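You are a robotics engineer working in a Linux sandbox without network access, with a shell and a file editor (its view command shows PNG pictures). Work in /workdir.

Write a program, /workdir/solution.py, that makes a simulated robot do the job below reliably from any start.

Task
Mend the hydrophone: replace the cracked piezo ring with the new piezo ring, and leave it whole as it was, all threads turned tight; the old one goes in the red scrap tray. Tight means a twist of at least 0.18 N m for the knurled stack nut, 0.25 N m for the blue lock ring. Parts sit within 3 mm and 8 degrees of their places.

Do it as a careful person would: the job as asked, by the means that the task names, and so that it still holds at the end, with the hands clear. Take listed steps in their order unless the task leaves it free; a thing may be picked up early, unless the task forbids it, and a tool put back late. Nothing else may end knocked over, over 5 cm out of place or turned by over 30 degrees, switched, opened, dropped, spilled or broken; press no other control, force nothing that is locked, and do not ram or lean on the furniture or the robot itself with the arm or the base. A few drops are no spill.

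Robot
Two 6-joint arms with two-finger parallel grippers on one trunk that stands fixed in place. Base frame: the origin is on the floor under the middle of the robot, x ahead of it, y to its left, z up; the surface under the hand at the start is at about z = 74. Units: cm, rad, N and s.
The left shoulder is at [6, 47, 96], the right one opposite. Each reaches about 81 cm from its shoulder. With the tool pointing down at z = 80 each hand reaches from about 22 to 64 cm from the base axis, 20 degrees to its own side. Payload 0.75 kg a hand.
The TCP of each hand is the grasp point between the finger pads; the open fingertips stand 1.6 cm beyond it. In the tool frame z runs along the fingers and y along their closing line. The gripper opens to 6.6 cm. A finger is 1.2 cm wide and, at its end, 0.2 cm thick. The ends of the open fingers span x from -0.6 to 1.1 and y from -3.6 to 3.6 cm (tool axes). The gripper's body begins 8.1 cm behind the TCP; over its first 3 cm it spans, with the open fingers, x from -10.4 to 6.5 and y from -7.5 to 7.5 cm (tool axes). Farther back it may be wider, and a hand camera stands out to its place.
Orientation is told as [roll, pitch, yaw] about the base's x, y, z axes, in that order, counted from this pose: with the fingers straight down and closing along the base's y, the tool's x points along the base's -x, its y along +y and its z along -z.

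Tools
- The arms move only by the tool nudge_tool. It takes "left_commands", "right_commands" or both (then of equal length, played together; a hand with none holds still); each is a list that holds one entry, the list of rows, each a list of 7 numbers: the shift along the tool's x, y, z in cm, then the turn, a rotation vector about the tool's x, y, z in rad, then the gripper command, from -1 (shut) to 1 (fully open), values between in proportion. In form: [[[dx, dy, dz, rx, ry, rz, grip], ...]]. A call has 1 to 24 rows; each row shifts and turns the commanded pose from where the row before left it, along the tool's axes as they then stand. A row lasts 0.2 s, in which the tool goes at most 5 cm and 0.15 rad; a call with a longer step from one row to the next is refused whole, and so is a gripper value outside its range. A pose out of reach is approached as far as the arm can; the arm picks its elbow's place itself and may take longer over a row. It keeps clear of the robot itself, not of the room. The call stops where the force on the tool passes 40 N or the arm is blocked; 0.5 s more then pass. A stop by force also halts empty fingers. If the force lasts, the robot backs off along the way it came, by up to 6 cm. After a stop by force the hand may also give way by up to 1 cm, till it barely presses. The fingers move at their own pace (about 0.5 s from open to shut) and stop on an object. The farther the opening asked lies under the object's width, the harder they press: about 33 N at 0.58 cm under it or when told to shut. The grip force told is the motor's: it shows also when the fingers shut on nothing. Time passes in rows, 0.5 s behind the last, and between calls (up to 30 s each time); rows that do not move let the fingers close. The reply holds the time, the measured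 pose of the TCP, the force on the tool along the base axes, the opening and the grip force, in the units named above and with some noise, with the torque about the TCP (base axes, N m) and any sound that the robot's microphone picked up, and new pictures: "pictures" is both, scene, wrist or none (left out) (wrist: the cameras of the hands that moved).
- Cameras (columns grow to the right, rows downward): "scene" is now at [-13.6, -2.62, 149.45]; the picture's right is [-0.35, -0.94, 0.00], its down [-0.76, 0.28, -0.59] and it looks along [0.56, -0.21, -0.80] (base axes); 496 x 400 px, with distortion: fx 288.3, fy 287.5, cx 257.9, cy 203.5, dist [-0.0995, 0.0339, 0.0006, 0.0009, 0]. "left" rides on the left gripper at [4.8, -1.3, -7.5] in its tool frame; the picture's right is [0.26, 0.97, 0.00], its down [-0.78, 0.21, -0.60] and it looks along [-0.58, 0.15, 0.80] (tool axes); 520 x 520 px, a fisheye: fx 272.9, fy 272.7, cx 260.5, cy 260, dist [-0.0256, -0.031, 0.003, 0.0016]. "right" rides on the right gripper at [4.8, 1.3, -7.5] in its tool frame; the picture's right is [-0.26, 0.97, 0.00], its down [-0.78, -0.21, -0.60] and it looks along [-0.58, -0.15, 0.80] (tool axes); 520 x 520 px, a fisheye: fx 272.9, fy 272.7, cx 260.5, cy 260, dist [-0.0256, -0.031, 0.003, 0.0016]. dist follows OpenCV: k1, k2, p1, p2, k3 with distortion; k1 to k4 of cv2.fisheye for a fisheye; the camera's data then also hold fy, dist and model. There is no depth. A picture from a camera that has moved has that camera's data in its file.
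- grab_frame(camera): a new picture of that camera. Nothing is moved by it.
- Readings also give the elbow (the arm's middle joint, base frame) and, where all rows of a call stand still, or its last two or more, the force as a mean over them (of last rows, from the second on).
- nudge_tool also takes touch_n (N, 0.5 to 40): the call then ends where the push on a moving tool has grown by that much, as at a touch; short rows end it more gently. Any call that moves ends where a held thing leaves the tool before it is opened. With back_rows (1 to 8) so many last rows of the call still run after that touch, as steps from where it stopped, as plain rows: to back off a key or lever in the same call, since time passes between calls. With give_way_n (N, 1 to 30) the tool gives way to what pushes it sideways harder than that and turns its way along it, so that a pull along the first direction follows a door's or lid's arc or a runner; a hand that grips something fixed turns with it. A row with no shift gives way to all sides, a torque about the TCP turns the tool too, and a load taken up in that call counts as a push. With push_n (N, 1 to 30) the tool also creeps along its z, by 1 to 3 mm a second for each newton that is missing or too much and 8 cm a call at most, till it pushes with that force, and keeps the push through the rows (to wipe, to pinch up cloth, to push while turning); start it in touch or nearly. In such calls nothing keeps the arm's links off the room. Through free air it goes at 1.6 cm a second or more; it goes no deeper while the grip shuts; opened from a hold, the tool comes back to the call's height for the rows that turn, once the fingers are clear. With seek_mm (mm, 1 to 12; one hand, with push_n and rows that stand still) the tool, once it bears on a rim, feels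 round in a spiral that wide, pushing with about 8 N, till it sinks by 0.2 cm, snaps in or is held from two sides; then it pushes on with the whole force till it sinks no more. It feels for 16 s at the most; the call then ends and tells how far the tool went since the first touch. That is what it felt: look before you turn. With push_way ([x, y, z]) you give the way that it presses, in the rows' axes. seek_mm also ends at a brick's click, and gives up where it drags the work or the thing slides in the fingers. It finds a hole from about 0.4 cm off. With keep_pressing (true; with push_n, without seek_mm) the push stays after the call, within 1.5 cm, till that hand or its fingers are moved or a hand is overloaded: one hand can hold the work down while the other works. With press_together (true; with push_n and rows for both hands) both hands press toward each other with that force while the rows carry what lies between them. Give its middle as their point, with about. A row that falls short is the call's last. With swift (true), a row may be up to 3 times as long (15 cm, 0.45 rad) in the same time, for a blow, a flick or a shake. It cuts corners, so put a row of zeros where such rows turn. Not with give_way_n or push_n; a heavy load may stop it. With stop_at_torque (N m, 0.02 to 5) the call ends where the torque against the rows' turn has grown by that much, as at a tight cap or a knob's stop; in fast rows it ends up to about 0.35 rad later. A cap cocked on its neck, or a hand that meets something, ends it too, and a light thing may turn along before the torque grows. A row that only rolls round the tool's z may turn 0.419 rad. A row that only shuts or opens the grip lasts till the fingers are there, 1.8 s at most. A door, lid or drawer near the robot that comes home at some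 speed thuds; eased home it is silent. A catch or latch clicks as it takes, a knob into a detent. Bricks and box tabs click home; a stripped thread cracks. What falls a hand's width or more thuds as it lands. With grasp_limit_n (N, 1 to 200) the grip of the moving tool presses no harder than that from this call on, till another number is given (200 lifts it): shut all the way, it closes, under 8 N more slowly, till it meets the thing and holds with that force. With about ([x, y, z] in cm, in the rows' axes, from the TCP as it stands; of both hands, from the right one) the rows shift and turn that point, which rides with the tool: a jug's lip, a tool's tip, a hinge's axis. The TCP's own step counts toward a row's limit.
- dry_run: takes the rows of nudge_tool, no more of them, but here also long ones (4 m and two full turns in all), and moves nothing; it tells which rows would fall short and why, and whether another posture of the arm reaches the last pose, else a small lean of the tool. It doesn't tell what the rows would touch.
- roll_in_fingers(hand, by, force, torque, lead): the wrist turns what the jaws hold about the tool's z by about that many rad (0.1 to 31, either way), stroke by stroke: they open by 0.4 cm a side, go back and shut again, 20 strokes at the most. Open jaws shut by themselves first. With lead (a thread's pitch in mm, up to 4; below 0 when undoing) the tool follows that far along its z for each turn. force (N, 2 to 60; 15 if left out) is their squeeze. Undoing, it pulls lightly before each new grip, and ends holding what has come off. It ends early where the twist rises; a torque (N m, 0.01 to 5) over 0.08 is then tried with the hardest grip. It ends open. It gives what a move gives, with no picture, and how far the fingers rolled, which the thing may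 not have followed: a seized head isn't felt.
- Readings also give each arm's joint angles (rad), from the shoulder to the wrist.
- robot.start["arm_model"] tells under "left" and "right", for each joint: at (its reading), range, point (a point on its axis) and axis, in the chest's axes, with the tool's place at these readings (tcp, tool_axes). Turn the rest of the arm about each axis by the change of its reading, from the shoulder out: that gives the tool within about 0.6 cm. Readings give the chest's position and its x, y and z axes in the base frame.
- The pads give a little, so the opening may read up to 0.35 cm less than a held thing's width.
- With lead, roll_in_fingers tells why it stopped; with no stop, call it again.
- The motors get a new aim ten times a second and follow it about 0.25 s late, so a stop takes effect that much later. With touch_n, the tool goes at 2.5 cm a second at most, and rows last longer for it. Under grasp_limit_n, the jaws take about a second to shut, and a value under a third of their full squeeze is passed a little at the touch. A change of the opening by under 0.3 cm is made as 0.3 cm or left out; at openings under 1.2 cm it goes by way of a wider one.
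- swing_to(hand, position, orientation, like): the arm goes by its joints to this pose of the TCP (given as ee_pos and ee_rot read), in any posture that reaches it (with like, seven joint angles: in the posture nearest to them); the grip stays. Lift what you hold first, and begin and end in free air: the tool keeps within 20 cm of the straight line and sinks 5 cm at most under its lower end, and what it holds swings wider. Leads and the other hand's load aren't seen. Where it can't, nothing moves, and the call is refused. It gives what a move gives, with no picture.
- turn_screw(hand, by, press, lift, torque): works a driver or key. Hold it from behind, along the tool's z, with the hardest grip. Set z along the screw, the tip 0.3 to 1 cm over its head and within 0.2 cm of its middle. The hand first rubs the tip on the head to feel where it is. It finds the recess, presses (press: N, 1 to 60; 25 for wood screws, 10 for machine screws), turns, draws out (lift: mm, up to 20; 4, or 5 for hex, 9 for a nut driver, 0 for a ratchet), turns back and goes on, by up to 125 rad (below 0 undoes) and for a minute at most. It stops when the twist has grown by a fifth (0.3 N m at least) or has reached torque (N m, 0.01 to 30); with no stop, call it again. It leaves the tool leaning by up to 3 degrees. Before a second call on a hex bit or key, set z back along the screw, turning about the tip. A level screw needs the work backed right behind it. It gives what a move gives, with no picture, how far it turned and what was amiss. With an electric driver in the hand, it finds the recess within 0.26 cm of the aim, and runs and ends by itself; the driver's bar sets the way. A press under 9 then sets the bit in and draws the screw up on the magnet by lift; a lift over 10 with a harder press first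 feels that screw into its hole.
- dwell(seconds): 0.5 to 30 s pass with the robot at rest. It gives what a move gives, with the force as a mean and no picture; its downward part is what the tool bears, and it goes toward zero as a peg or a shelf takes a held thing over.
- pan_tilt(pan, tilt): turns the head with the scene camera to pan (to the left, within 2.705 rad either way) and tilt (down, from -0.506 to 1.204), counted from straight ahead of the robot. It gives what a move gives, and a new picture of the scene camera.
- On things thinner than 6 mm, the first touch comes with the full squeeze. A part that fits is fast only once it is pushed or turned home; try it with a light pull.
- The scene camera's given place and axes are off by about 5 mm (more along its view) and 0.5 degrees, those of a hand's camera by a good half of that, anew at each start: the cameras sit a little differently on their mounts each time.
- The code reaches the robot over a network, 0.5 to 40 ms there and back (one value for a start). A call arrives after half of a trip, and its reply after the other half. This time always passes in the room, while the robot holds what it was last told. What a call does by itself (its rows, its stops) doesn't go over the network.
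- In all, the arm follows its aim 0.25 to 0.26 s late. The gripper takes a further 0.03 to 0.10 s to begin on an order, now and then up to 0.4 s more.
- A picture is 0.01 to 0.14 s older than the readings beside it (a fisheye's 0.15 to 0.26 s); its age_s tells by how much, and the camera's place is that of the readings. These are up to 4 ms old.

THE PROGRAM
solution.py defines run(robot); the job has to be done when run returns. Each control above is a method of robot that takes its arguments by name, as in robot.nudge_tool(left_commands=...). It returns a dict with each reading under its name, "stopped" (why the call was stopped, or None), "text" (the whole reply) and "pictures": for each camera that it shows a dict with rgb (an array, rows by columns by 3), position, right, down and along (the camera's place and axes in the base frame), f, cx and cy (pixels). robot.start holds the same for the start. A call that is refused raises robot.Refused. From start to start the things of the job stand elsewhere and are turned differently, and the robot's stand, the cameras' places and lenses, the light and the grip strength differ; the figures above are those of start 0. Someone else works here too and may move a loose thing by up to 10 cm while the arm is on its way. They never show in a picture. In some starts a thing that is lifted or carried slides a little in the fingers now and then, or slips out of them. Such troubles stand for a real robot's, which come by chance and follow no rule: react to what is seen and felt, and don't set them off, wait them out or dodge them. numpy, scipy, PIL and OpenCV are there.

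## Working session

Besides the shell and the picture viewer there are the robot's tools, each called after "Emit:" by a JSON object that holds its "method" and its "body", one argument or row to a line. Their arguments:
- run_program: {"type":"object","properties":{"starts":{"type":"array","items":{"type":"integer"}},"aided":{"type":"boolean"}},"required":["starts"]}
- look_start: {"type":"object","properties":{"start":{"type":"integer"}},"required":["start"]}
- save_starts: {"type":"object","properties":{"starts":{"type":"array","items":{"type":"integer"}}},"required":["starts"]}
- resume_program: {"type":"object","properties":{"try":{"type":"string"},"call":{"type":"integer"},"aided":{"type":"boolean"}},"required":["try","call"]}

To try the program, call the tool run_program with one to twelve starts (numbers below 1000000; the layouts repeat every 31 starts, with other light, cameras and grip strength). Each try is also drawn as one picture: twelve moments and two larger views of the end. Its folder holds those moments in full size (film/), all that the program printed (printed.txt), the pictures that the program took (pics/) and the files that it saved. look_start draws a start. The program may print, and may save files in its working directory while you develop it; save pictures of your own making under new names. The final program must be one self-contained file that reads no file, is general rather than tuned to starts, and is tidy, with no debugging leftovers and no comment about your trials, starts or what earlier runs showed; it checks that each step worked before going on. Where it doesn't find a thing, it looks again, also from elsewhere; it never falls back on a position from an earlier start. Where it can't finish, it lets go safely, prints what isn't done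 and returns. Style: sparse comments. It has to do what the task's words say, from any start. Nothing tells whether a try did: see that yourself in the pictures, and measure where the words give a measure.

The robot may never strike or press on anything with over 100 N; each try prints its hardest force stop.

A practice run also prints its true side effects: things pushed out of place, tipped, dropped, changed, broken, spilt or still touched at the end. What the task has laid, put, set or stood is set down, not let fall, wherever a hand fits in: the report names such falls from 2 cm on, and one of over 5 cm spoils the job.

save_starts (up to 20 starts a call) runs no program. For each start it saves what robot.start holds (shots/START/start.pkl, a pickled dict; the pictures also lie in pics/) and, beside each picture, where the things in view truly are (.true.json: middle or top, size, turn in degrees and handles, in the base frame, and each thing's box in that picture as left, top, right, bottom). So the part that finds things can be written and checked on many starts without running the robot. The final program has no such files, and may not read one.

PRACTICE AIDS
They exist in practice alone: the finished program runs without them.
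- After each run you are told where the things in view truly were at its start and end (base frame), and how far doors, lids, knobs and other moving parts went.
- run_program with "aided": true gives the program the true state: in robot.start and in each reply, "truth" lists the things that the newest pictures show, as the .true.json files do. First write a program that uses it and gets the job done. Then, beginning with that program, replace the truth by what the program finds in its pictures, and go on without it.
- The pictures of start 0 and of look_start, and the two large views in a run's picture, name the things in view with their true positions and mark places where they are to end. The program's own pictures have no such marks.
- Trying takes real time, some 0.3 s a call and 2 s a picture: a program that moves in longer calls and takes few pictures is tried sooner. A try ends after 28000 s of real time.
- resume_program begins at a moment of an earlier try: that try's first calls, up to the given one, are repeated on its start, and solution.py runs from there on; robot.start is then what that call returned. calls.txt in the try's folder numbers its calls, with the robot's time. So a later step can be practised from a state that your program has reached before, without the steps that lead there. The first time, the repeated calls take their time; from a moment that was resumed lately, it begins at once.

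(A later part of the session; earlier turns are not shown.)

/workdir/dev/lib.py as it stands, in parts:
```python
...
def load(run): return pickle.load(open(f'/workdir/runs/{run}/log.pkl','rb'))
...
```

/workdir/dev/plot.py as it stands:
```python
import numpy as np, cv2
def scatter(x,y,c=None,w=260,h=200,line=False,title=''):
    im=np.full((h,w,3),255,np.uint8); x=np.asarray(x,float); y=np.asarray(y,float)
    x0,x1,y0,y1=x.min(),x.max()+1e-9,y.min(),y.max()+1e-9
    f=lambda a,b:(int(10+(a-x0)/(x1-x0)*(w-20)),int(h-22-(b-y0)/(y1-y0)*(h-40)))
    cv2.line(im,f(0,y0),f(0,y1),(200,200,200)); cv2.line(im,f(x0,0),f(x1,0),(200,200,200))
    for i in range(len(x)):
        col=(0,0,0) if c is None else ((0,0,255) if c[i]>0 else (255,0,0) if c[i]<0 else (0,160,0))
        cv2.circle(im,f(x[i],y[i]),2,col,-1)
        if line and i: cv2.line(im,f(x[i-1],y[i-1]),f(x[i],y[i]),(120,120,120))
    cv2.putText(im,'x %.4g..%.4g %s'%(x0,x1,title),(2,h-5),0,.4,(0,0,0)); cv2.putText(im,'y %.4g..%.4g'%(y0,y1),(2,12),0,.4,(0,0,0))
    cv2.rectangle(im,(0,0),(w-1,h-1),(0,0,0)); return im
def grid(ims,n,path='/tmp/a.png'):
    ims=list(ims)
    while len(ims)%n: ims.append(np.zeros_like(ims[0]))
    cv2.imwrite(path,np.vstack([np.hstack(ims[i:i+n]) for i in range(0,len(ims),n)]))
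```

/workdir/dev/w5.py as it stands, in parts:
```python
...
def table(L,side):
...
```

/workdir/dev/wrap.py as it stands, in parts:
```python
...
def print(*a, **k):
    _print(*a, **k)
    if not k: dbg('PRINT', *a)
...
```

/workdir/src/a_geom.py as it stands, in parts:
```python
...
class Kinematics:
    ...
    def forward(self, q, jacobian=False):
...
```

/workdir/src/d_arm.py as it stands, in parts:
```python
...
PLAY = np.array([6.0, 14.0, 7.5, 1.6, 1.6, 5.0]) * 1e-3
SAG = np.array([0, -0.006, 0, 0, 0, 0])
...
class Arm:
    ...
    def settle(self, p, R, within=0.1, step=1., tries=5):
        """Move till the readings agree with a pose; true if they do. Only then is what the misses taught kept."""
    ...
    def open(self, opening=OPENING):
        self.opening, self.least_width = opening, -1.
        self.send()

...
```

View /tmp/a.png

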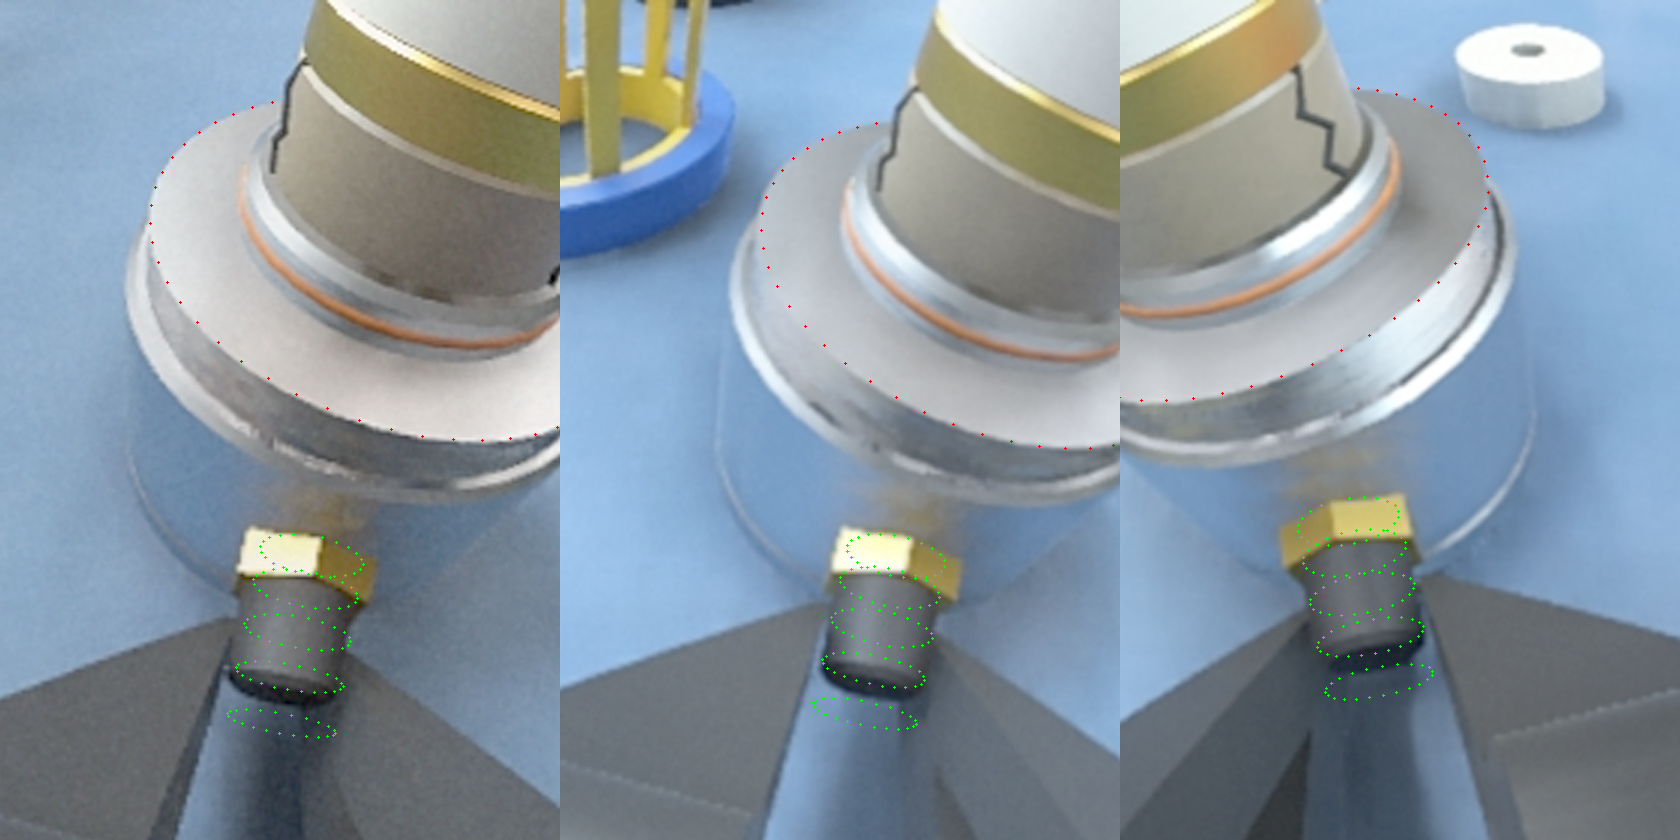

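```bash
cd /workdir/dev && cat > w7.py <<'E'
from w5 import *
for run in sys.argv[1:]:
    L=load(run)
    for side in ('left','right'):
        T=table(L,side)
        if len(T)<100: continue
        out=[]
        for j in range(6):
            Y=[];C=[]
            for t in T:
                d=t['q'][j]-t['q0'][j]
                if abs(t['F'][2])>5.5 or abs(d)<.002 or t['swift'] or len(t['seq'])<4 or np.abs(t['seq'][-1]-t['seq'][-2]).max()<1e-4: continue
                s=np.sign(d); peak=(t['seq'][-4:,j]*s).max()*s
                Y.append((peak-t['q'][j])*1e3);C.append(s)
            Y,C=np.array(Y),np.array(C); mad=lambda y: 1.48*np.median(np.abs(y-np.median(y)))
            out.append('j%d %+.1f(%.1f) %+.1f(%.1f)'%(j+1,np.median(Y[C>0]),mad(Y[C>0]),np.median(Y[C<0]),mad(Y[C<0])))
        print(run,side[0],*out)
print('model',(PLAY+SAG)*1e3,(SAG-PLAY)*1e3)
E
python w7.py 037_start3 037_start6 037_start15; for s in 3 6 15; do echo $s $(grep -c "settle.*True" ../runs/037_start$s/dbg.txt) $(grep -c "settle.*False" ../runs/037_start$s/dbg.txt); done
```

```text
037_start3 r j1 +9.4(7.2) -0.8(3.0) j2 +3.3(3.5) -23.3(2.8) j3 +7.9(7.3) -9.5(10.7) j4 +4.3(4.7) +4.7(4.4) j5 +8.3(5.9) +1.2(8.1) j6 +5.5(10.9) -1.5(5.0)
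037_start6 r j1 +6.1(2.3) -2.8(4.2) j2 +5.2(3.8) -18.4(8.0) j3 +14.4(6.3) +3.5(3.3) j4 -4.7(1.9) -6.0(3.9) j5 -5.3(5.6) -8.4(5.5) j6 +7.6(3.5) +1.9(5.7)
037_start15 l j1 +4.6(1.0) -7.8(2.7) j2 +1.7(4.8) -27.2(7.0) j3 +12.2(4.6) -3.0(6.9) j4 +9.9(5.3) +9.6(3.9) j5 +1.8(3.1) -6.7(4.0) j6 -5.9(8.6) -16.0(5.1)
model [6.  8.  7.5 1.6 1.6 5. ] [ -6.  -20.   -7.5  -1.6  -1.6  -5. ]
3 90 6
6 40 1
15 89 2
```

```bash
cd /workdir/dev && cat > w8.py <<'E'
from w5 import *
D=[]
for run in ['037_start3','037_start6','037_start15']:
    L=load(run)
    for side in ('left','right'):
        T=table(L,side)
        if len(T)<100: continue
        rows=[]
        for t in T:
            seq=t['seq']; n=len(seq)
            exact=n>=5 and np.abs(seq[-2]-seq[-3]).max()<1e-4 and np.abs(seq[-1]-seq[-2]).max()>1e-3
            if not exact or t['swift']: continue
            s=np.sign(seq[-2]-seq[-1]); s[np.abs(seq[-2]-seq[-1])<.35*PLAY]=0
            rows.append((t['i'],t['q0'],t['q'],seq[-2],s,t['K'].forward(t['q'],True)[2][:3],t['F'],t['w']))
        D.append((run,rows))
pickle.dump(D,open('/tmp/D.pkl','wb'))
for run,rows in D:
    print(run,len(rows))
    if '6' in run[-1]:
        for i,q0,q,peak,s,J,F,w in rows[-22:]: print(i,s.astype(int),np.round((q-q0)*1e3),np.round((peak-q-s*PLAY-SAG)*1e3,1),w)
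E
python w8.py
```

```text
037_start3 88
037_start6 41
188 [-1  1  1 -1 -1  1] [-11.  17.  52.  -1. -67.   3.] [ 6.6  1.   2.6 -4.7 -2.3  2.5] 5.8
189 [ 1  1 -1 -1  1  1] [12. -1.  1. -1. -2.  8.] [-1.6 -0.   5.8 -3.6 -2.8 -1.7] 5.8
190 [-1  1  1 -1 -1 -1] [ -6.  22.  52.   1. -75.  -3.] [ 2.3  3.4 -4.  -5.1  4.5 -0.1] 5.8
206 [-1  1  1 -1 -1 -1] [ -5.  14.  34.   2. -45.  -2.] [ 3.2 -1.4  3.1 -6.  -1.6  0.5] 3.78
207 [ 1  1  1 -1 -1  0] [  1.  15.  17.  -0. -33.   0.] [ 2.8 -5.   3.7 -5.9  2.3  0.5] 3.78
225 [ 0  1 -1 -1  1  1] [  1.  12. -23.  -5.  11.   5.] [ -0.2  -8.3  23.5  -4.6 -10.7   3.3] 3.8
226 [-1 -1  1 -1 -1  1] [-10. -11.  33.   3. -20.  -0.] [ 7.1 -4.6  6.9 -8.   0.1  2.2] 3.8
227 [ 1  1 -1 -1  1  1] [ 10.   3. -12.  -4.  13.   5.] [-0.1 -3.3  9.8 -3.9 -7.3 -0.4] 3.8
245 [-1  1  1 -1 -1  1] [-10.   9.  74.   2. -81.  -1.] [ 5.7 -0.3  6.  -6.5 -3.4  5. ] 4.48
246 [ 1  1  1 -1 -1  1] [  7.  15.  11.   1. -24.   4.] [  0.3  -0.5  11.7  -7.2 -11.    2.6] 4.48
247 [ 0  1  1 -1 -1  0] [-1.  3.  2. -3. -1. -1.] [  1.   -2.8  10.5  -4.3 -11.7   1.9] 4.48
254 [-1 -1  1 -1  1  1] [-4. -5.  1.  1. -2. -3.] [ -0.1   1.5   4.  -26.1   0.3  10.5] 2.59
259 [ 0  1  1 -1 -1  1] [ -6.  36.  56.  -0. -91.   1.] [  2.5   1.9   8.1  -6.7 -10.3   5.5] 4.39
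260 [ 1  1  1 -1 -1  1] [  0.  27.  -0.   0. -26.   2.] [  3.6   1.   13.8  -6.8 -15.9   4.6] 4.39
261 [ 1  1  1 -1 -1  1] [ 3.  6.  0. -3. -1.  3.] [  2.   -3.8  14.1  -4.2 -16.8   2.2] 4.39
272 [-1  1  1 -1 -1  1] [  -9.   57.   63.    1. -114.    0.] [  6.   -5.9  21.3  -7.  -16.4   2.7] 4.43
273 [ 1  1  1 -1 -1  1] [  6.  12.  17.   1. -33.  -1.] [  1.5  -5.3  19.3  -8.3 -10.    5. ] 4.43
274 [ 0 -1  1 -1  1  1] [-0. -5. 14.  1.  3. -0.] [  0.4  -3.1  11.1  -9.1 -15.5   4.7] 4.43
275 [ 0  0 -1 -1 -1  1] [ -0.   1.  -9.   2. -10.  -0.] [ -0.5  -2.4  14.  -10.5  -2.    3.8] 4.43
276 [ 0  0  1 -1  1  1] [ 0. -2. 22. -8. -4.  1.] [-3.2 -6.1  6.5 -3.1 -5.8  1.2] 4.43
299 [ 1  1  1 -1 -1  1] [   0.   59.   94.    4. -157.    1.] [ 2.7 -7.4 17.6 -7.1 -8.   4.7] 6.1
300 [ 1  1  1 -1 -1  1] [  1.  10.  21.  -1. -28.  -0.] [  2.4   1.   13.2  -6.3 -15.5   4.9] 6.1
037_start15 76
```

```bash
cd /workdir/dev && cat > w9.py <<'E'
from lib import *
D=pickle.load(open('/tmp/D.pkl','rb'))
def test(gb,gp,rows,verbose=False):
    b=SAG.copy(); P=PLAY.copy(); E=[]; last=-9
    for i,q0,q,peak,s,J,F,w in rows:
        s=np.sign(q-q0)*(np.abs(q-q0)>.0015); g=peak-q
        e=np.where(s!=0,g-b-s*P,0)
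        E.append((i-last==1,*(J@e))); last=i
        e=np.clip(e,-.012,.012); b=b+gb*e; P=np.clip(P+gp*e*s,.3*PLAY,1.5*PLAY)
    return np.array(E)[3:],P
for gb,gp in ((.2,0),(.35,0),(.5,0),(.7,0),(.35,.1),(.5,.1),(.5,.2),(.35,.2),(.6,.1)):
    out=[]
    for run,rows in D:
        E,P=test(gb,gp,rows); f=E[:,0]>0; r=lambda x:np.sqrt((x**2).mean())
        out.append('first xy %.2f z %.2f next xy %.2f z %.2f'%(r(E[~f,1:3])*1.41,r(E[~f,3]),r(E[f,1:3])*1.41,r(E[f,3]))+(str(np.round(P[:3]*1e3)) if gp else ''))
    print(gb,gp,*out,sep=' | ')
run,rows=D[1]
for i,q0,q,peak,s,J,F,w in rows: 
    if i>200: print(i,np.round((q-q0)*1e3),np.round((peak-q)*1e3,1),F)
E
python w9.py
```

```text
0.2 | 0 | first xy 0.27 z 0.16 next xy 0.28 z 0.28 | first xy 0.28 z 0.16 next xy 0.22 z 0.42 | first xy 0.22 z 0.16 next xy 0.21 z 0.19
0.35 | 0 | first xy 0.33 z 0.17 next xy 0.26 z 0.25 | first xy 0.30 z 0.16 next xy 0.23 z 0.41 | first xy 0.22 z 0.18 next xy 0.21 z 0.19
0.5 | 0 | first xy 0.39 z 0.19 next xy 0.25 z 0.23 | first xy 0.32 z 0.17 next xy 0.24 z 0.42 | first xy 0.23 z 0.19 next xy 0.21 z 0.18
0.7 | 0 | first xy 0.44 z 0.20 next xy 0.23 z 0.22 | first xy 0.34 z 0.19 next xy 0.26 z 0.42 | first xy 0.24 z 0.21 next xy 0.22 z 0.19
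0.35 | 0.1 | first xy 0.31 z 0.17 next xy 0.27 z 0.24[ 7. 15.  7.] | first xy 0.27 z 0.16 next xy 0.22 z 0.43[ 4. 12.  6.] | first xy 0.22 z 0.19 next xy 0.20 z 0.19[ 5. 12.  6.]
0.5 | 0.1 | first xy 0.37 z 0.20 next xy 0.25 z 0.22[ 7. 15.  7.] | first xy 0.29 z 0.16 next xy 0.22 z 0.43[ 3. 11.  6.] | first xy 0.23 z 0.20 next xy 0.21 z 0.19[ 5. 12.  5.]
0.5 | 0.2 | first xy 0.36 z 0.20 next xy 0.26 z 0.22[ 8. 16.  6.] | first xy 0.30 z 0.18 next xy 0.23 z 0.44[ 3. 11.  7.] | first xy 0.24 z 0.21 next xy 0.20 z 0.20[ 5. 11.  6.]
0.35 | 0.2 | first xy 0.30 z 0.18 next xy 0.27 z 0.24[ 9. 16.  5.] | first xy 0.28 z 0.19 next xy 0.23 z 0.44[ 4. 11.  7.] | first xy 0.23 z 0.21 next xy 0.20 z 0.20[ 5. 12.  6.]
0.6 | 0.1 | first xy 0.41 z 0.21 next xy 0.24 z 0.21[ 7. 14.  7.] | first xy 0.30 z 0.17 next xy 0.22 z 0.43[ 3. 11.  6.] | first xy 0.24 z 0.21 next xy 0.21 z 0.19[ 5. 11.  5.]
206 [ -5.  14.  34.   2. -45.  -2.] [-2.8  6.6 10.6 -7.6 -3.2 -4.5] [-0.6  0.1  1.3]
207 [  1.  15.  17.  -0. -33.   0.] [ 8.8  3.  11.2 -7.5  0.7  0.5] [-0.8 -1.   0.3]
225 [  1.  12. -23.  -5.  11.   5.] [-0.2 -0.3 16.  -6.2 -9.1  8.3] [ 1.6  3.  -0.3]
226 [-10. -11.  33.   3. -20.  -0.] [  1.1 -24.6  14.4  -9.6  -1.5   7.2] [ 3.7  7.6 -1.3]
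227 [ 10.   3. -12.  -4.  13.   5.] [ 5.9  4.7  2.3 -5.5 -5.7  4.6] [ 0.4  0.6 -0.6]
245 [-10.   9.  74.   2. -81.  -1.] [-0.3  7.7 13.5 -8.1 -5.  10. ] [ 2.2  2.6 -0.1]
246 [  7.  15.  11.   1. -24.   4.] [  6.3   7.5  19.2  -8.8 -12.6   7.6] [ 0.8  1.4 -0.7]
247 [-1.  3.  2. -3. -1. -1.] [  1.    5.2  18.   -5.9 -13.3   1.9] [-4.7 -5.9 -0.4]
254 [-4. -5.  1.  1. -2. -3.] [ -6.1 -18.5  11.5 -27.7   1.9  15.5] [ 1.7  1.1 -1. ]
259 [ -6.  36.  56.  -0. -91.   1.] [  2.5   9.9  15.6  -8.3 -11.9  10.5] [-2.7 -4.1  0.1]
260 [  0.  27.  -0.   0. -26.   2.] [  9.6   9.   21.3  -8.4 -17.5   9.6] [-0.8 -2.5  0.8]
261 [ 3.  6.  0. -3. -1.  3.] [  8.    4.2  21.6  -5.8 -18.4   7.2] [-4.7 -7.9 -0.7]
272 [  -9.   57.   63.    1. -114.    0.] [  0.    2.1  28.8  -8.6 -18.    7.7] [-1.2 -1.5  0.6]
273 [  6.  12.  17.   1. -33.  -1.] [  7.5   2.7  26.8  -9.9 -11.6  10. ] [3.3 4.7 0.1]
274 [-0. -5. 14.  1.  3. -0.] [  0.4 -23.1  18.6 -10.7 -13.9   9.7] [-1.8 -3.9 -1.3]
275 [ -0.   1.  -9.   2. -10.  -0.] [ -0.5  -8.4   6.5 -12.1  -3.6   8.8] [ 3.6  7.1 -0.7]
276 [ 0. -2. 22. -8. -4.  1.] [ -3.2 -12.1  14.   -4.7  -4.2   6.2] [ 0.1  2.2 -1.6]
299 [   0.   59.   94.    4. -157.    1.] [ 8.7  0.6 25.1 -8.7 -9.6  9.7] [1.5 4.2 0.6]
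300 [  1.  10.  21.  -1. -28.  -0.] [  8.4   9.   20.7  -7.9 -17.1   9.9] [-1.  -1.5  0.5]
```

```bash
cd /workdir && sed -n '/^== on3/,/^== on4/p' runs/037_start3/dbg.txt | cut -c1-175 | grep -v "^     settle.*True.*xxx" | head -75
```

```text
== on3 done #291 t=560 real 1454 calls 1407 body [41.5, -12.5, 79.5] y-4 t0
     fit #293 h0.9 [ 47.27 -34.45  74.13] tilt [-0.1  0.5] s 0.85
     settle #294 True [-0.16  0.11  0.14] bias [-0.25  0.28  0.22]
     settle #295 True [-0.16  0.13 -0.05] bias [-0.2   0.23  0.24]
   grip #296 r [ 47.17 -34.27  74.31] yaw 67 F [-2.0, -0.5, 0.0] T [-0.02, 0.09, -0.03] w 2.39
     fit #298 h0.9 [ 38.68 -13.17  86.82] tilt [ 2.1 -1.6] s 0.69
     fit #298 h4.8 [ 41.86 -12.82  73.94] tilt [ 0.1 -0.1] s 0.81
   lined up stack nut [ 41.87 -12.83  84.9 ] hang [ 0.02 -0.04  0.31] tilt [0. 0. 0.] nut [38.4, -13.5, 87.3] y115 t0
     settle #303 False [ 0.14 -0.02 -0.01] bias [-0.47  0.48 -0.1 ]
     WIGGLE #304 off [0.23 0.1  0.6 ] F [-5.2, -4.9, 9.6] nut [41.8, -13.1, 85.4] y114 t1  y-4 t0
     turn #305 u 6.00 yaw -1.74 False [ 42.38 -12.74  85.08] Tz 0.09 Fz 3.8 2.39 nut [42.1, -13.0, 85.4] y-172 t1 [41.5, -12.4, 79.5] y-4 t0
     shift #306 to [ 42.38 -12.74  86.18] off [-0.01  0.03 -0.28] F [1.3, 0.9, -5.0] nut [42.0, -13.0, 86.2] y-172 t2  y-4 t0
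     comes_up 1.1 True
     shift #307 to [ 41.91 -12.85  86.4 ] off [-0.19  0.2  -0.33] F [7.1, 7.1, -2.9] nut [41.4, -12.9, 86.4] y-172 t2  y-4 t0
     fit #309 h0.9 [ 38.7  -12.95  86.39] tilt [ 1.5 -2.5] s 0.67
     fit #309 h4.8 [ 41.87 -12.81  73.88] tilt [0. 0.] s 0.73
   lined up stack nut [ 41.88 -12.82  84.9 ] hang [-0.01 -0.04  0.31] tilt [0. 0. 0.] nut [38.4, -13.3, 86.9] y115 t0
     settle #314 False [-0.1  -0.03 -0.01] bias [-0.21  0.35  0.25]
     WIGGLE #315 off [0.16 0.16 0.6 ] F [-5.2, -4.6, 7.5] nut [41.8, -13.1, 85.4] y115 t1  y-4 t0
     turn #316 u 6.00 yaw -1.74 False [ 42.06 -12.62  85.07] Tz 0.13 Fz -1.2 2.39 nut [41.8, -12.9, 85.4] y-172 t0 [41.5, -12.4, 79.5] y-4 t0
     shift #317 to [ 42.06 -12.62  86.17] off [ 0.05 -0.06 -0.16] F [-1.5, -1.1, -4.1] nut [41.8, -13.0, 86.4] y-172 t1  y-4 t0
     comes_up 1.1 True
     shift #318 to [ 41.92 -12.81  86.5 ] off [ 0.13 -0.03  0.04] F [4.0, 3.6, -2.2] nut [41.7, -13.1, 86.9] y-172 t1  y-4 t0
     fit #320 h0.9 [ 39.06 -13.18  86.84] tilt [-2.9 -0.6] s 0.67
     fit #320 h4.8 [ 41.89 -12.81  73.82] tilt [0.1 0. ] s 0.69
   lined up stack nut [ 41.92 -12.82  84.9 ] hang [ 0.11 -0.02  0.01] tilt [0. 0. 0.] nut [38.7, -13.5, 87.2] y115 t0
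     settle #323 True [-0.07 -0.05  0.  ] bias [-0.19  0.36  0.33]
     WIGGLE #324 off [-0.05  0.07  0.64] F [-9.3, -7.6, 5.7] nut [41.5, -13.1, 85.1] y115 t0  y-4 t0
     turn #325 u 6.00 yaw -1.74 False [ 41.82 -12.88  84.72] Tz 0.1 Fz 1.2 2.39 nut [41.5, -13.1, 85.1] y-172 t0 [41.6, -12.4, 79.5] y-4 t0
     shift #326 to [ 41.82 -12.88  85.82] off [-0.3  -0.22 -1.11] F [1.8, 2.9, -13.1] nut [41.3, -13.4, 85.1] y-172 t0  y-4 t0
     comes_up 1.1 False
     settle #330 True [-0.   -0.13  0.07] bias [-0.19  0.4   0.31]
   grip #331 r [ 41.92 -12.93  85.03] yaw -173 F [1.6, 2.5, 1.7] T [-0.3, 0.07, -0.05] w 2.38
     turn #332 u 5.20 yaw -1.73 False [ 41.86 -12.48  84.95] Tz 0.11 Fz -1.8 2.38 nut [41.5, -13.2, 85.0] y-98 t0 [41.5, -12.5, 79.5] y-4 t0
     settle #333 True [0.13 0.05 0.19] bias [-0.19  0.4   0.31]
   grip #334 r [ 42.04 -12.79  85.09] yaw -174 F [7.2, 7.8, -0.2] T [-0.16, 0.11, -0.06] w 2.41
     turn #335 u 4.41 yaw -1.74 False [ 41.9  -12.59  84.99] Tz 0.11 Fz 0.3 2.39 nut [41.5, -13.2, 84.9] y-25 t0 [41.6, -12.4, 79.5] y-4 t0
     settle #336 True [0.   0.04 0.19] bias [-0.19  0.4   0.31]
   grip #337 r [ 41.93 -12.78  85.01] yaw -173 F [6.3, 8.4, 0.0] T [-0.15, 0.09, -0.06] w 2.41
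     turn #338 u 3.61 yaw -1.74 False [ 41.85 -12.7   84.93] Tz 0.11 Fz -0.2 2.39 nut [41.5, -13.2, 84.8] y47 t0 [41.6, -12.4, 79.5] y-4 t0
     settle #339 True [0.02 0.   0.14] bias [-0.19  0.4   0.31]
   grip #340 r [ 41.94 -12.8   84.89] yaw -173 F [6.5, 7.5, -0.6] T [-0.13, 0.05, -0.09] w 2.41
     turn #341 u 2.82 yaw -1.74 False [ 41.86 -12.72  84.79] Tz 0.12 Fz 0.5 2.39 nut [41.5, -13.2, 84.7] y120 t0 [41.6, -12.4, 79.5] y-4 t0
     settle #342 True [0.02 0.07 0.17] bias [-0.19  0.4   0.31]
   grip #343 r [ 41.94 -12.77  84.82] yaw -173 F [6.3, 7.1, 0.3] T [-0.25, 0.07, -0.04] w 2.41
     turn #344 u 2.02 yaw -1.73 False [ 41.87 -12.73  84.75] Tz 0.12 Fz -1.0 2.39 nut [41.5, -13.1, 84.7] y-168 t0 [41.6, -12.4, 79.5] y-4 t0
     settle #346 True [-0.02 -0.04  0.03] bias [-0.18  0.42  0.3 ]
   grip #347 r [ 41.88 -12.83  84.61] yaw -173 F [-1.8, -1.4, 0.0] T [0.1, -0.1, -0.09] w 2.41
     turn #348 u 1.23 yaw -1.74 False [ 41.85 -12.81  84.53] Tz 0.05 Fz -1.3 2.41 nut [41.5, -13.2, 84.6] y-96 t0 [41.6, -12.4, 79.5] y-4 t0
     settle #350 True [-0.   -0.04  0.1 ] bias [-0.18  0.43  0.26]
   grip #351 r [ 41.91 -12.82  84.6 ] yaw -173 F [2.0, 1.8, -0.3] T [-0.04, 0.14, 0.07] w 2.41
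   !! #353 stopped in row 11 (right hand): the torque grew by the amount asked None
     turn #353 u 0.43 yaw -0.42 True [ 41.76 -12.84  84.43] Tz -0.12 Fz 0.0 2.41 nut [41.4, -13.2, 84.5] y88 t0 [41.5, -12.4, 79.5] y-7 t0
     turn #354 u -0.15 yaw -0.43 False [ 41.73 -12.82  84.43] Tz 0.35 Fz 0.3 2.41 nut [41.4, -13.2, 84.5] y87 t0 [41.5, -12.4, 79.5] y-7 t0
     turn #355 u -0.15 yaw -0.46 False [ 41.72 -12.79  84.43] Tz 0.43 Fz 0.2 2.41 nut [41.3, -13.1, 84.5] y85 t0 [41.5, -12.4, 79.5] y-9 t0
     turn #356 u -0.15 yaw -0.49 False [ 41.74 -12.77  84.42] Tz 0.45 Fz 0.4 2.41 nut [41.3, -13.1, 84.5] y84 t0 [41.5, -12.4, 79.5] y-10 t0
   TWIST stack nut True u -0.16 idle 0.11
     fit #359 h0.9 [ 41.67 -12.74  84.04] tilt [ 0. -0.] s 0.71
== on4 done #359 t=746 real 2057 calls 2006 body [41.5, -12.4, 79.5] y-10 t0
```

```bash
cd /workdir && sed -n '1,/^PRINT/p' runs/037_start6/dbg.txt | cut -c1-150 | grep -v "fit #" | tail -32
```

```text
Mon Dec 28 01:51:11 2026
   tray Tray(middle=array([53.12, 12.5 , 74.  ]), angle=np.float32(0.0)) 
   strays [57.5  -1.75 74.  ] [51.   19.25 74.  ]
   mount 1.00 [ 4.65 -1.12 -8.79]
   joints left [36.61 16.62 74.  ] [0.6 0.9 0.1 0.5] [-0.   -0.11  0.04 -0.59  0.64 -2.48]
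   joints left [36.63 16.73 74.  ] [0.4 1.2 0.1 0.4 0.7] [-0.   -0.07  0.01 -0.78  0.78 -2.47]
   tray Tray(middle=array([50.88, 12.38, 74.  ]), angle=np.float32(0.0)) tray [50.6, 12.3, 75.2] y179 t0
   strays [55.   -1.75 74.  ]
   plan right [35. -1. 74.] -95 2.0 via [35.82  7.87 74.  ] spots [ 48.5  -12.25] [ 47.25 -19.75] [41.  -8.5] [ 43.5  -24.75] [ 39.75 -16.  ] [ 37.25 
     settle #21 True [-0.    0.11 -0.22] bias [ 0.   -0.04  0.08]
     shift #22 to [36.65 16.76 80.16] off [0.22 0.21 0.04] F [0.1, -1.5, 2.9] None y-28 t0
     settle #23 True [0.15 0.14 0.05] bias [-0.05 -0.09  0.06]
   grip #24 l [36.73 16.83 78.71] yaw -53 F [2.5, -1.6, -0.3] T [0.19, -0.14, -0.05] w 5.6
     shift #29 to [36.18 -0.04 89.  ] off [ 0.04  0.12 -0.49] F [2.2, -4.2, -2.5] None y-26 t0
   mount 1.00 [ 4.06  1.35 -8.97]
   joints right [34.7   1.02 74.  ] [1.1 0.1 0.5 0.9 0.7 0.5 0.5 0.6 1.4] [ 0.   -0.28 -0.03  5.3   0.19  5.41]
   joints right [34.72  1.03 74.  ] [1.1 0.2 0.5 0.8 0.5 0.8 0.5 0.6 0.6 1.3] [ 0.   -0.33  0.06  5.28  0.09  5.36]
   gland 70 body [36.5, 0.4, 79.5] y-26 t0
     settle #53 True [ 0.07 -0.09 -0.17] bias [-0.02  0.03  0.06]
     shift #54 to [34.75  0.97 80.11] off [-0.3   0.19  0.02] F [-1.1, -2.3, 2.6] None y-26 t0
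     settle #55 True [-0.15  0.1  -0.1 ] bias [ 0.03 -0.    0.1 ]
   grip #56 r [34.67  0.96 78.42] yaw 52 F [3.5, 5.9, -0.1] T [-0.17, 0.01, -0.03] w 5.54
     shift #60 to [34.6   0.82 89.  ] off [-0.05  0.01  0.01] F [0.6, 0.4, -2.9] None y-11 t0
   gland 86 body [36.2, 0.3, 79.5] y-11 t0
PRINT Trying again: the hydrophone does not stand as planned.
```

```bash
cd /workdir && sed -n '/^== on4/,/^== on5/p' runs/037_start15/dbg.txt | cut -c1-165 | grep -v "^     settle.*True"; sed -n '/^== on5/,/^== on6/p' runs/037_start15/dbg.txt | cut -c1-175 | grep -v "^     settle.*True" | sed -n '1,22p;60,80p'
```

```text
== on4 done #340 t=675 real 2000 calls 1952 body [42.1, 11.7, 79.5] y-179 t0
     fit #342 h7.0 [29.88  6.91 74.05] tilt [0.1 0.5] s 0.80
   grip #347 l [29.92  7.1  79.07] yaw -69 F [-0.7, 1.7, -0.8] T [0.05, 0.07, -0.01] w 3.58
     fit #349 h7.0 [40.67  9.01 86.86] tilt [0.1 0.4] s 0.58
     fit #349 h0.9 [42.21 12.13 83.91] tilt [-0.6  0.9] s 0.78
   lined up black cap [42.19 12.17 85.  ] hang [ 0.08 -0.02  4.74] tilt [0. 0. 0.] cap [40.6, 9.2, 90.2] y159 t1
     shift #352 to [42.17 12.1  89.05] off [-0.16  0.11 -0.25] F [-1.5, 1.2, 0.9] cap [42.0, 12.4, 87.4] y159 t1 -179 t0
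     shift #353 to [42.17 12.1  87.5 ] off [-0.09 -0.05 -0.07] F [0.1, -0.4, 2.0] cap [42.0, 12.3, 86.0] y159 t1 -179 t0
     shift #354 to [42.17 12.1  86.13] off [ 0.1   0.07 -0.08] F [0.9, -1.1, 2.1] cap [42.2, 12.4, 84.7] y159 t1 -179 t0
     shift #355 to [42.17 12.1  84.75] off [ 0.04  0.05 -0.01] F [0.9, 0.5, 0.6] cap [42.2, 12.4, 83.3] y159 t1 -179 t0
     shift #356 to [42.17 12.1  83.45] off [0.01 0.07 0.39] F [0.0, 0.0, 7.9] cap [42.2, 12.4, 82.4] y159 t0 -179 t0
   lowered black cap to 0.29
   !! #357 None snap
     shift #357 to [42.18 12.17 82.24] off [ 0.   -0.02  1.48] F [-3.5, 4.1, 22.0] cap [42.1, 12.4, 82.3] y159 t0 -179 t0
     shift #358 to [42.18 12.17 81.64] off [ 0.1  -0.14  2.04] F [-6.7, 7.4, 25.7] cap [42.2, 12.3, 82.3] y159 t0 -179 t0
     shift #359 to [42.18 12.17 81.04] off [ 0.19 -0.27  2.28] F [-8.3, 7.1, 26.7] cap [42.3, 12.2, 82.3] y160 t1 -179 t1
     shift #360 to [42.18 12.17 80.44] off [ 0.1  -0.31  2.33] F [-7.5, 7.0, 27.7]  -179 t0
     shift #361 to [42.28 11.87 82.76] off [ 0.07 -0.04  0.02] F [-7.1, 5.7, 0.9]  -179 t1
     shift #362 to [42.35 11.83 83.28] off [-0.15  0.14 -0.47] F [-1.7, 0.8, -10.2]  -178 t1
     comes_up 0.5 False
     fit #366 h7.0 [42.13 12.13 78.78] tilt [-0.1  0.3] s 0.74
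== on5 done #366 t=716 real 2103 calls 2053 body [42.1, 11.7, 79.5] y-178 t0
== on5 done #366 t=716 real 2103 calls 2053 body [42.1, 11.7, 79.5] y-178 t0
     fit #368 h7.8 [29.21 -0.78 74.28] tilt [-0.3 -0.4] s 0.60
   grip #371 l [29.26 -0.97 80.34] yaw -124 F [4.0, -8.9, 1.6] T [0.1, -0.06, 0.04] w 4.22
     fit #373 h7.8 [40.75  8.36 89.31] tilt [-0.3 -0.1] s 0.50
     fit #373 h7.0 [42.18 12.14 78.61] tilt [ 0.1 -0. ] s 0.86
   lined up yellow cage [42.18 12.15 85.8 ] hang [ 0.08 -0.04  5.97] tilt [0. 0. 0.] cage [40.6, 8.4, 93.0] y160 t1
     shift #377 to [42.15 12.07 91.67] off [ 0.07  0.03 -0.08] F [1.4, -0.4, 2.0] cage [42.2, 12.3, 89.3] y161 t1 -177 t0
     shift #378 to [42.15 12.07 90.3 ] off [0.08 0.03 0.06] F [1.4, -0.9, 4.7] cage [42.2, 12.3, 88.1] y160 t1 -177 t0
     shift #379 to [42.15 12.07 89.06] off [ 0.07  0.04 -0.09] F [1.1, -0.7, 2.4] cage [42.1, 12.3, 86.8] y160 t1 -177 t0
     shift #380 to [42.15 12.07 87.67] off [0.03 0.02 0.02] F [0.8, -0.4, 2.3] cage [42.1, 12.3, 85.5] y160 t1 -177 t0
     shift #381 to [42.15 12.07 86.39] off [-0.01  0.06 -0.09] F [1.1, -0.1, 1.5] cage [42.1, 12.3, 84.1] y160 t1 -177 t0
     shift #382 to [42.15 12.07 85.  ] off [-0.   -0.   -0.01] F [-0.1, -1.6, 2.7] cage [42.1, 12.3, 82.7] y160 t1 -177 t0
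   lowered yellow cage to 0.22
   grip #387 l [42.14 12.06 79.18] yaw -54 F [-2.9, 0.8, 3.6] T [0.09, 0.21, -0.05] w 5.52
     turn #388 u 3.00 yaw -2.05 False [42.12 12.05 79.18] Tz 0.14 Fz 0.8 5.52 ring [42.1, 12.4, 79.4] y-173 t0 [42.2, 11.6, 79.5] y-177 t0
   grip #390 l [42.15 12.04 79.15] yaw -54 F [-7.2, 4.5, 0.4] T [-0.07, -0.02, -0.01] w 5.56
     turn #391 u 2.83 yaw -2.05 False [42.15 12.04 79.12] Tz 0.15 Fz -0.2 5.56 ring [42.2, 12.4, 79.4] y124 t0 [42.2, 11.6, 79.5] y-177 t0
   grip #393 l [42.16 12.13 79.2 ] yaw -54 F [-5.1, 3.1, 3.7] T [0.03, 0.09, -0.08] w 5.6
     turn #394 u 2.65 yaw -2.04 False [42.23 12.16 79.16] Tz 0.15 Fz 2.3 5.6 ring [42.2, 12.4, 79.4] y61 t0 [42.2, 11.6, 79.5] y-177 t0
   grip #396 l [42.19 12.07 79.18] yaw -54 F [0.2, -1.3, 4.2] T [0.14, 0.2, -0.09] w 5.6
     turn #397 u 2.48 yaw -2.04 False [42.22 12.08 79.13] Tz 0.13 Fz -0.9 5.6 ring [42.2, 12.4, 79.3] y-2 t0 [42.2, 11.6, 79.5] y-178 t0
   grip #399 l [42.22 12.05 79.07] yaw -54 F [-4.1, 2.7, 0.3] T [0.02, -0.17, -0.08] w 5.56
     turn #450 u 0.02 yaw -1.44 False [42.38 12.26 78.61] Tz 0.53 Fz -1.0 5.6 ring [42.4, 12.5, 78.9] y-129 t0 [42.3, 11.7, 79.5] y172 t0
     turn #451 u 0.02 yaw -1.48 False [42.37 12.3  78.61] Tz 0.43 Fz -4.6 5.6 ring [42.4, 12.5, 78.9] y-131 t0 [42.2, 11.8, 79.5] y170 t0
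     turn #452 u 0.02 yaw -1.50 False [42.39 12.31 78.61] Tz 0.56 Fz 0.2 5.6 ring [42.4, 12.5, 78.9] y-132 t0 [42.2, 11.8, 79.5] y169 t0
     turn #453 u 0.02 yaw -1.53 False [42.41 12.29 78.61] Tz 0.57 Fz 0.4 5.6 ring [42.4, 12.5, 78.9] y-134 t0 [42.2, 11.8, 79.5] y168 t0
   TWIST yellow cage True u -0.04 idle 0.15
     fit #456 h7.8 [42.51 12.38 78.98] tilt [ 0.2 -0.6] s 0.65
== on6 done #456 t=870 real 2800 calls 2749 body [42.3, 11.7, 79.5] y171 t0
```

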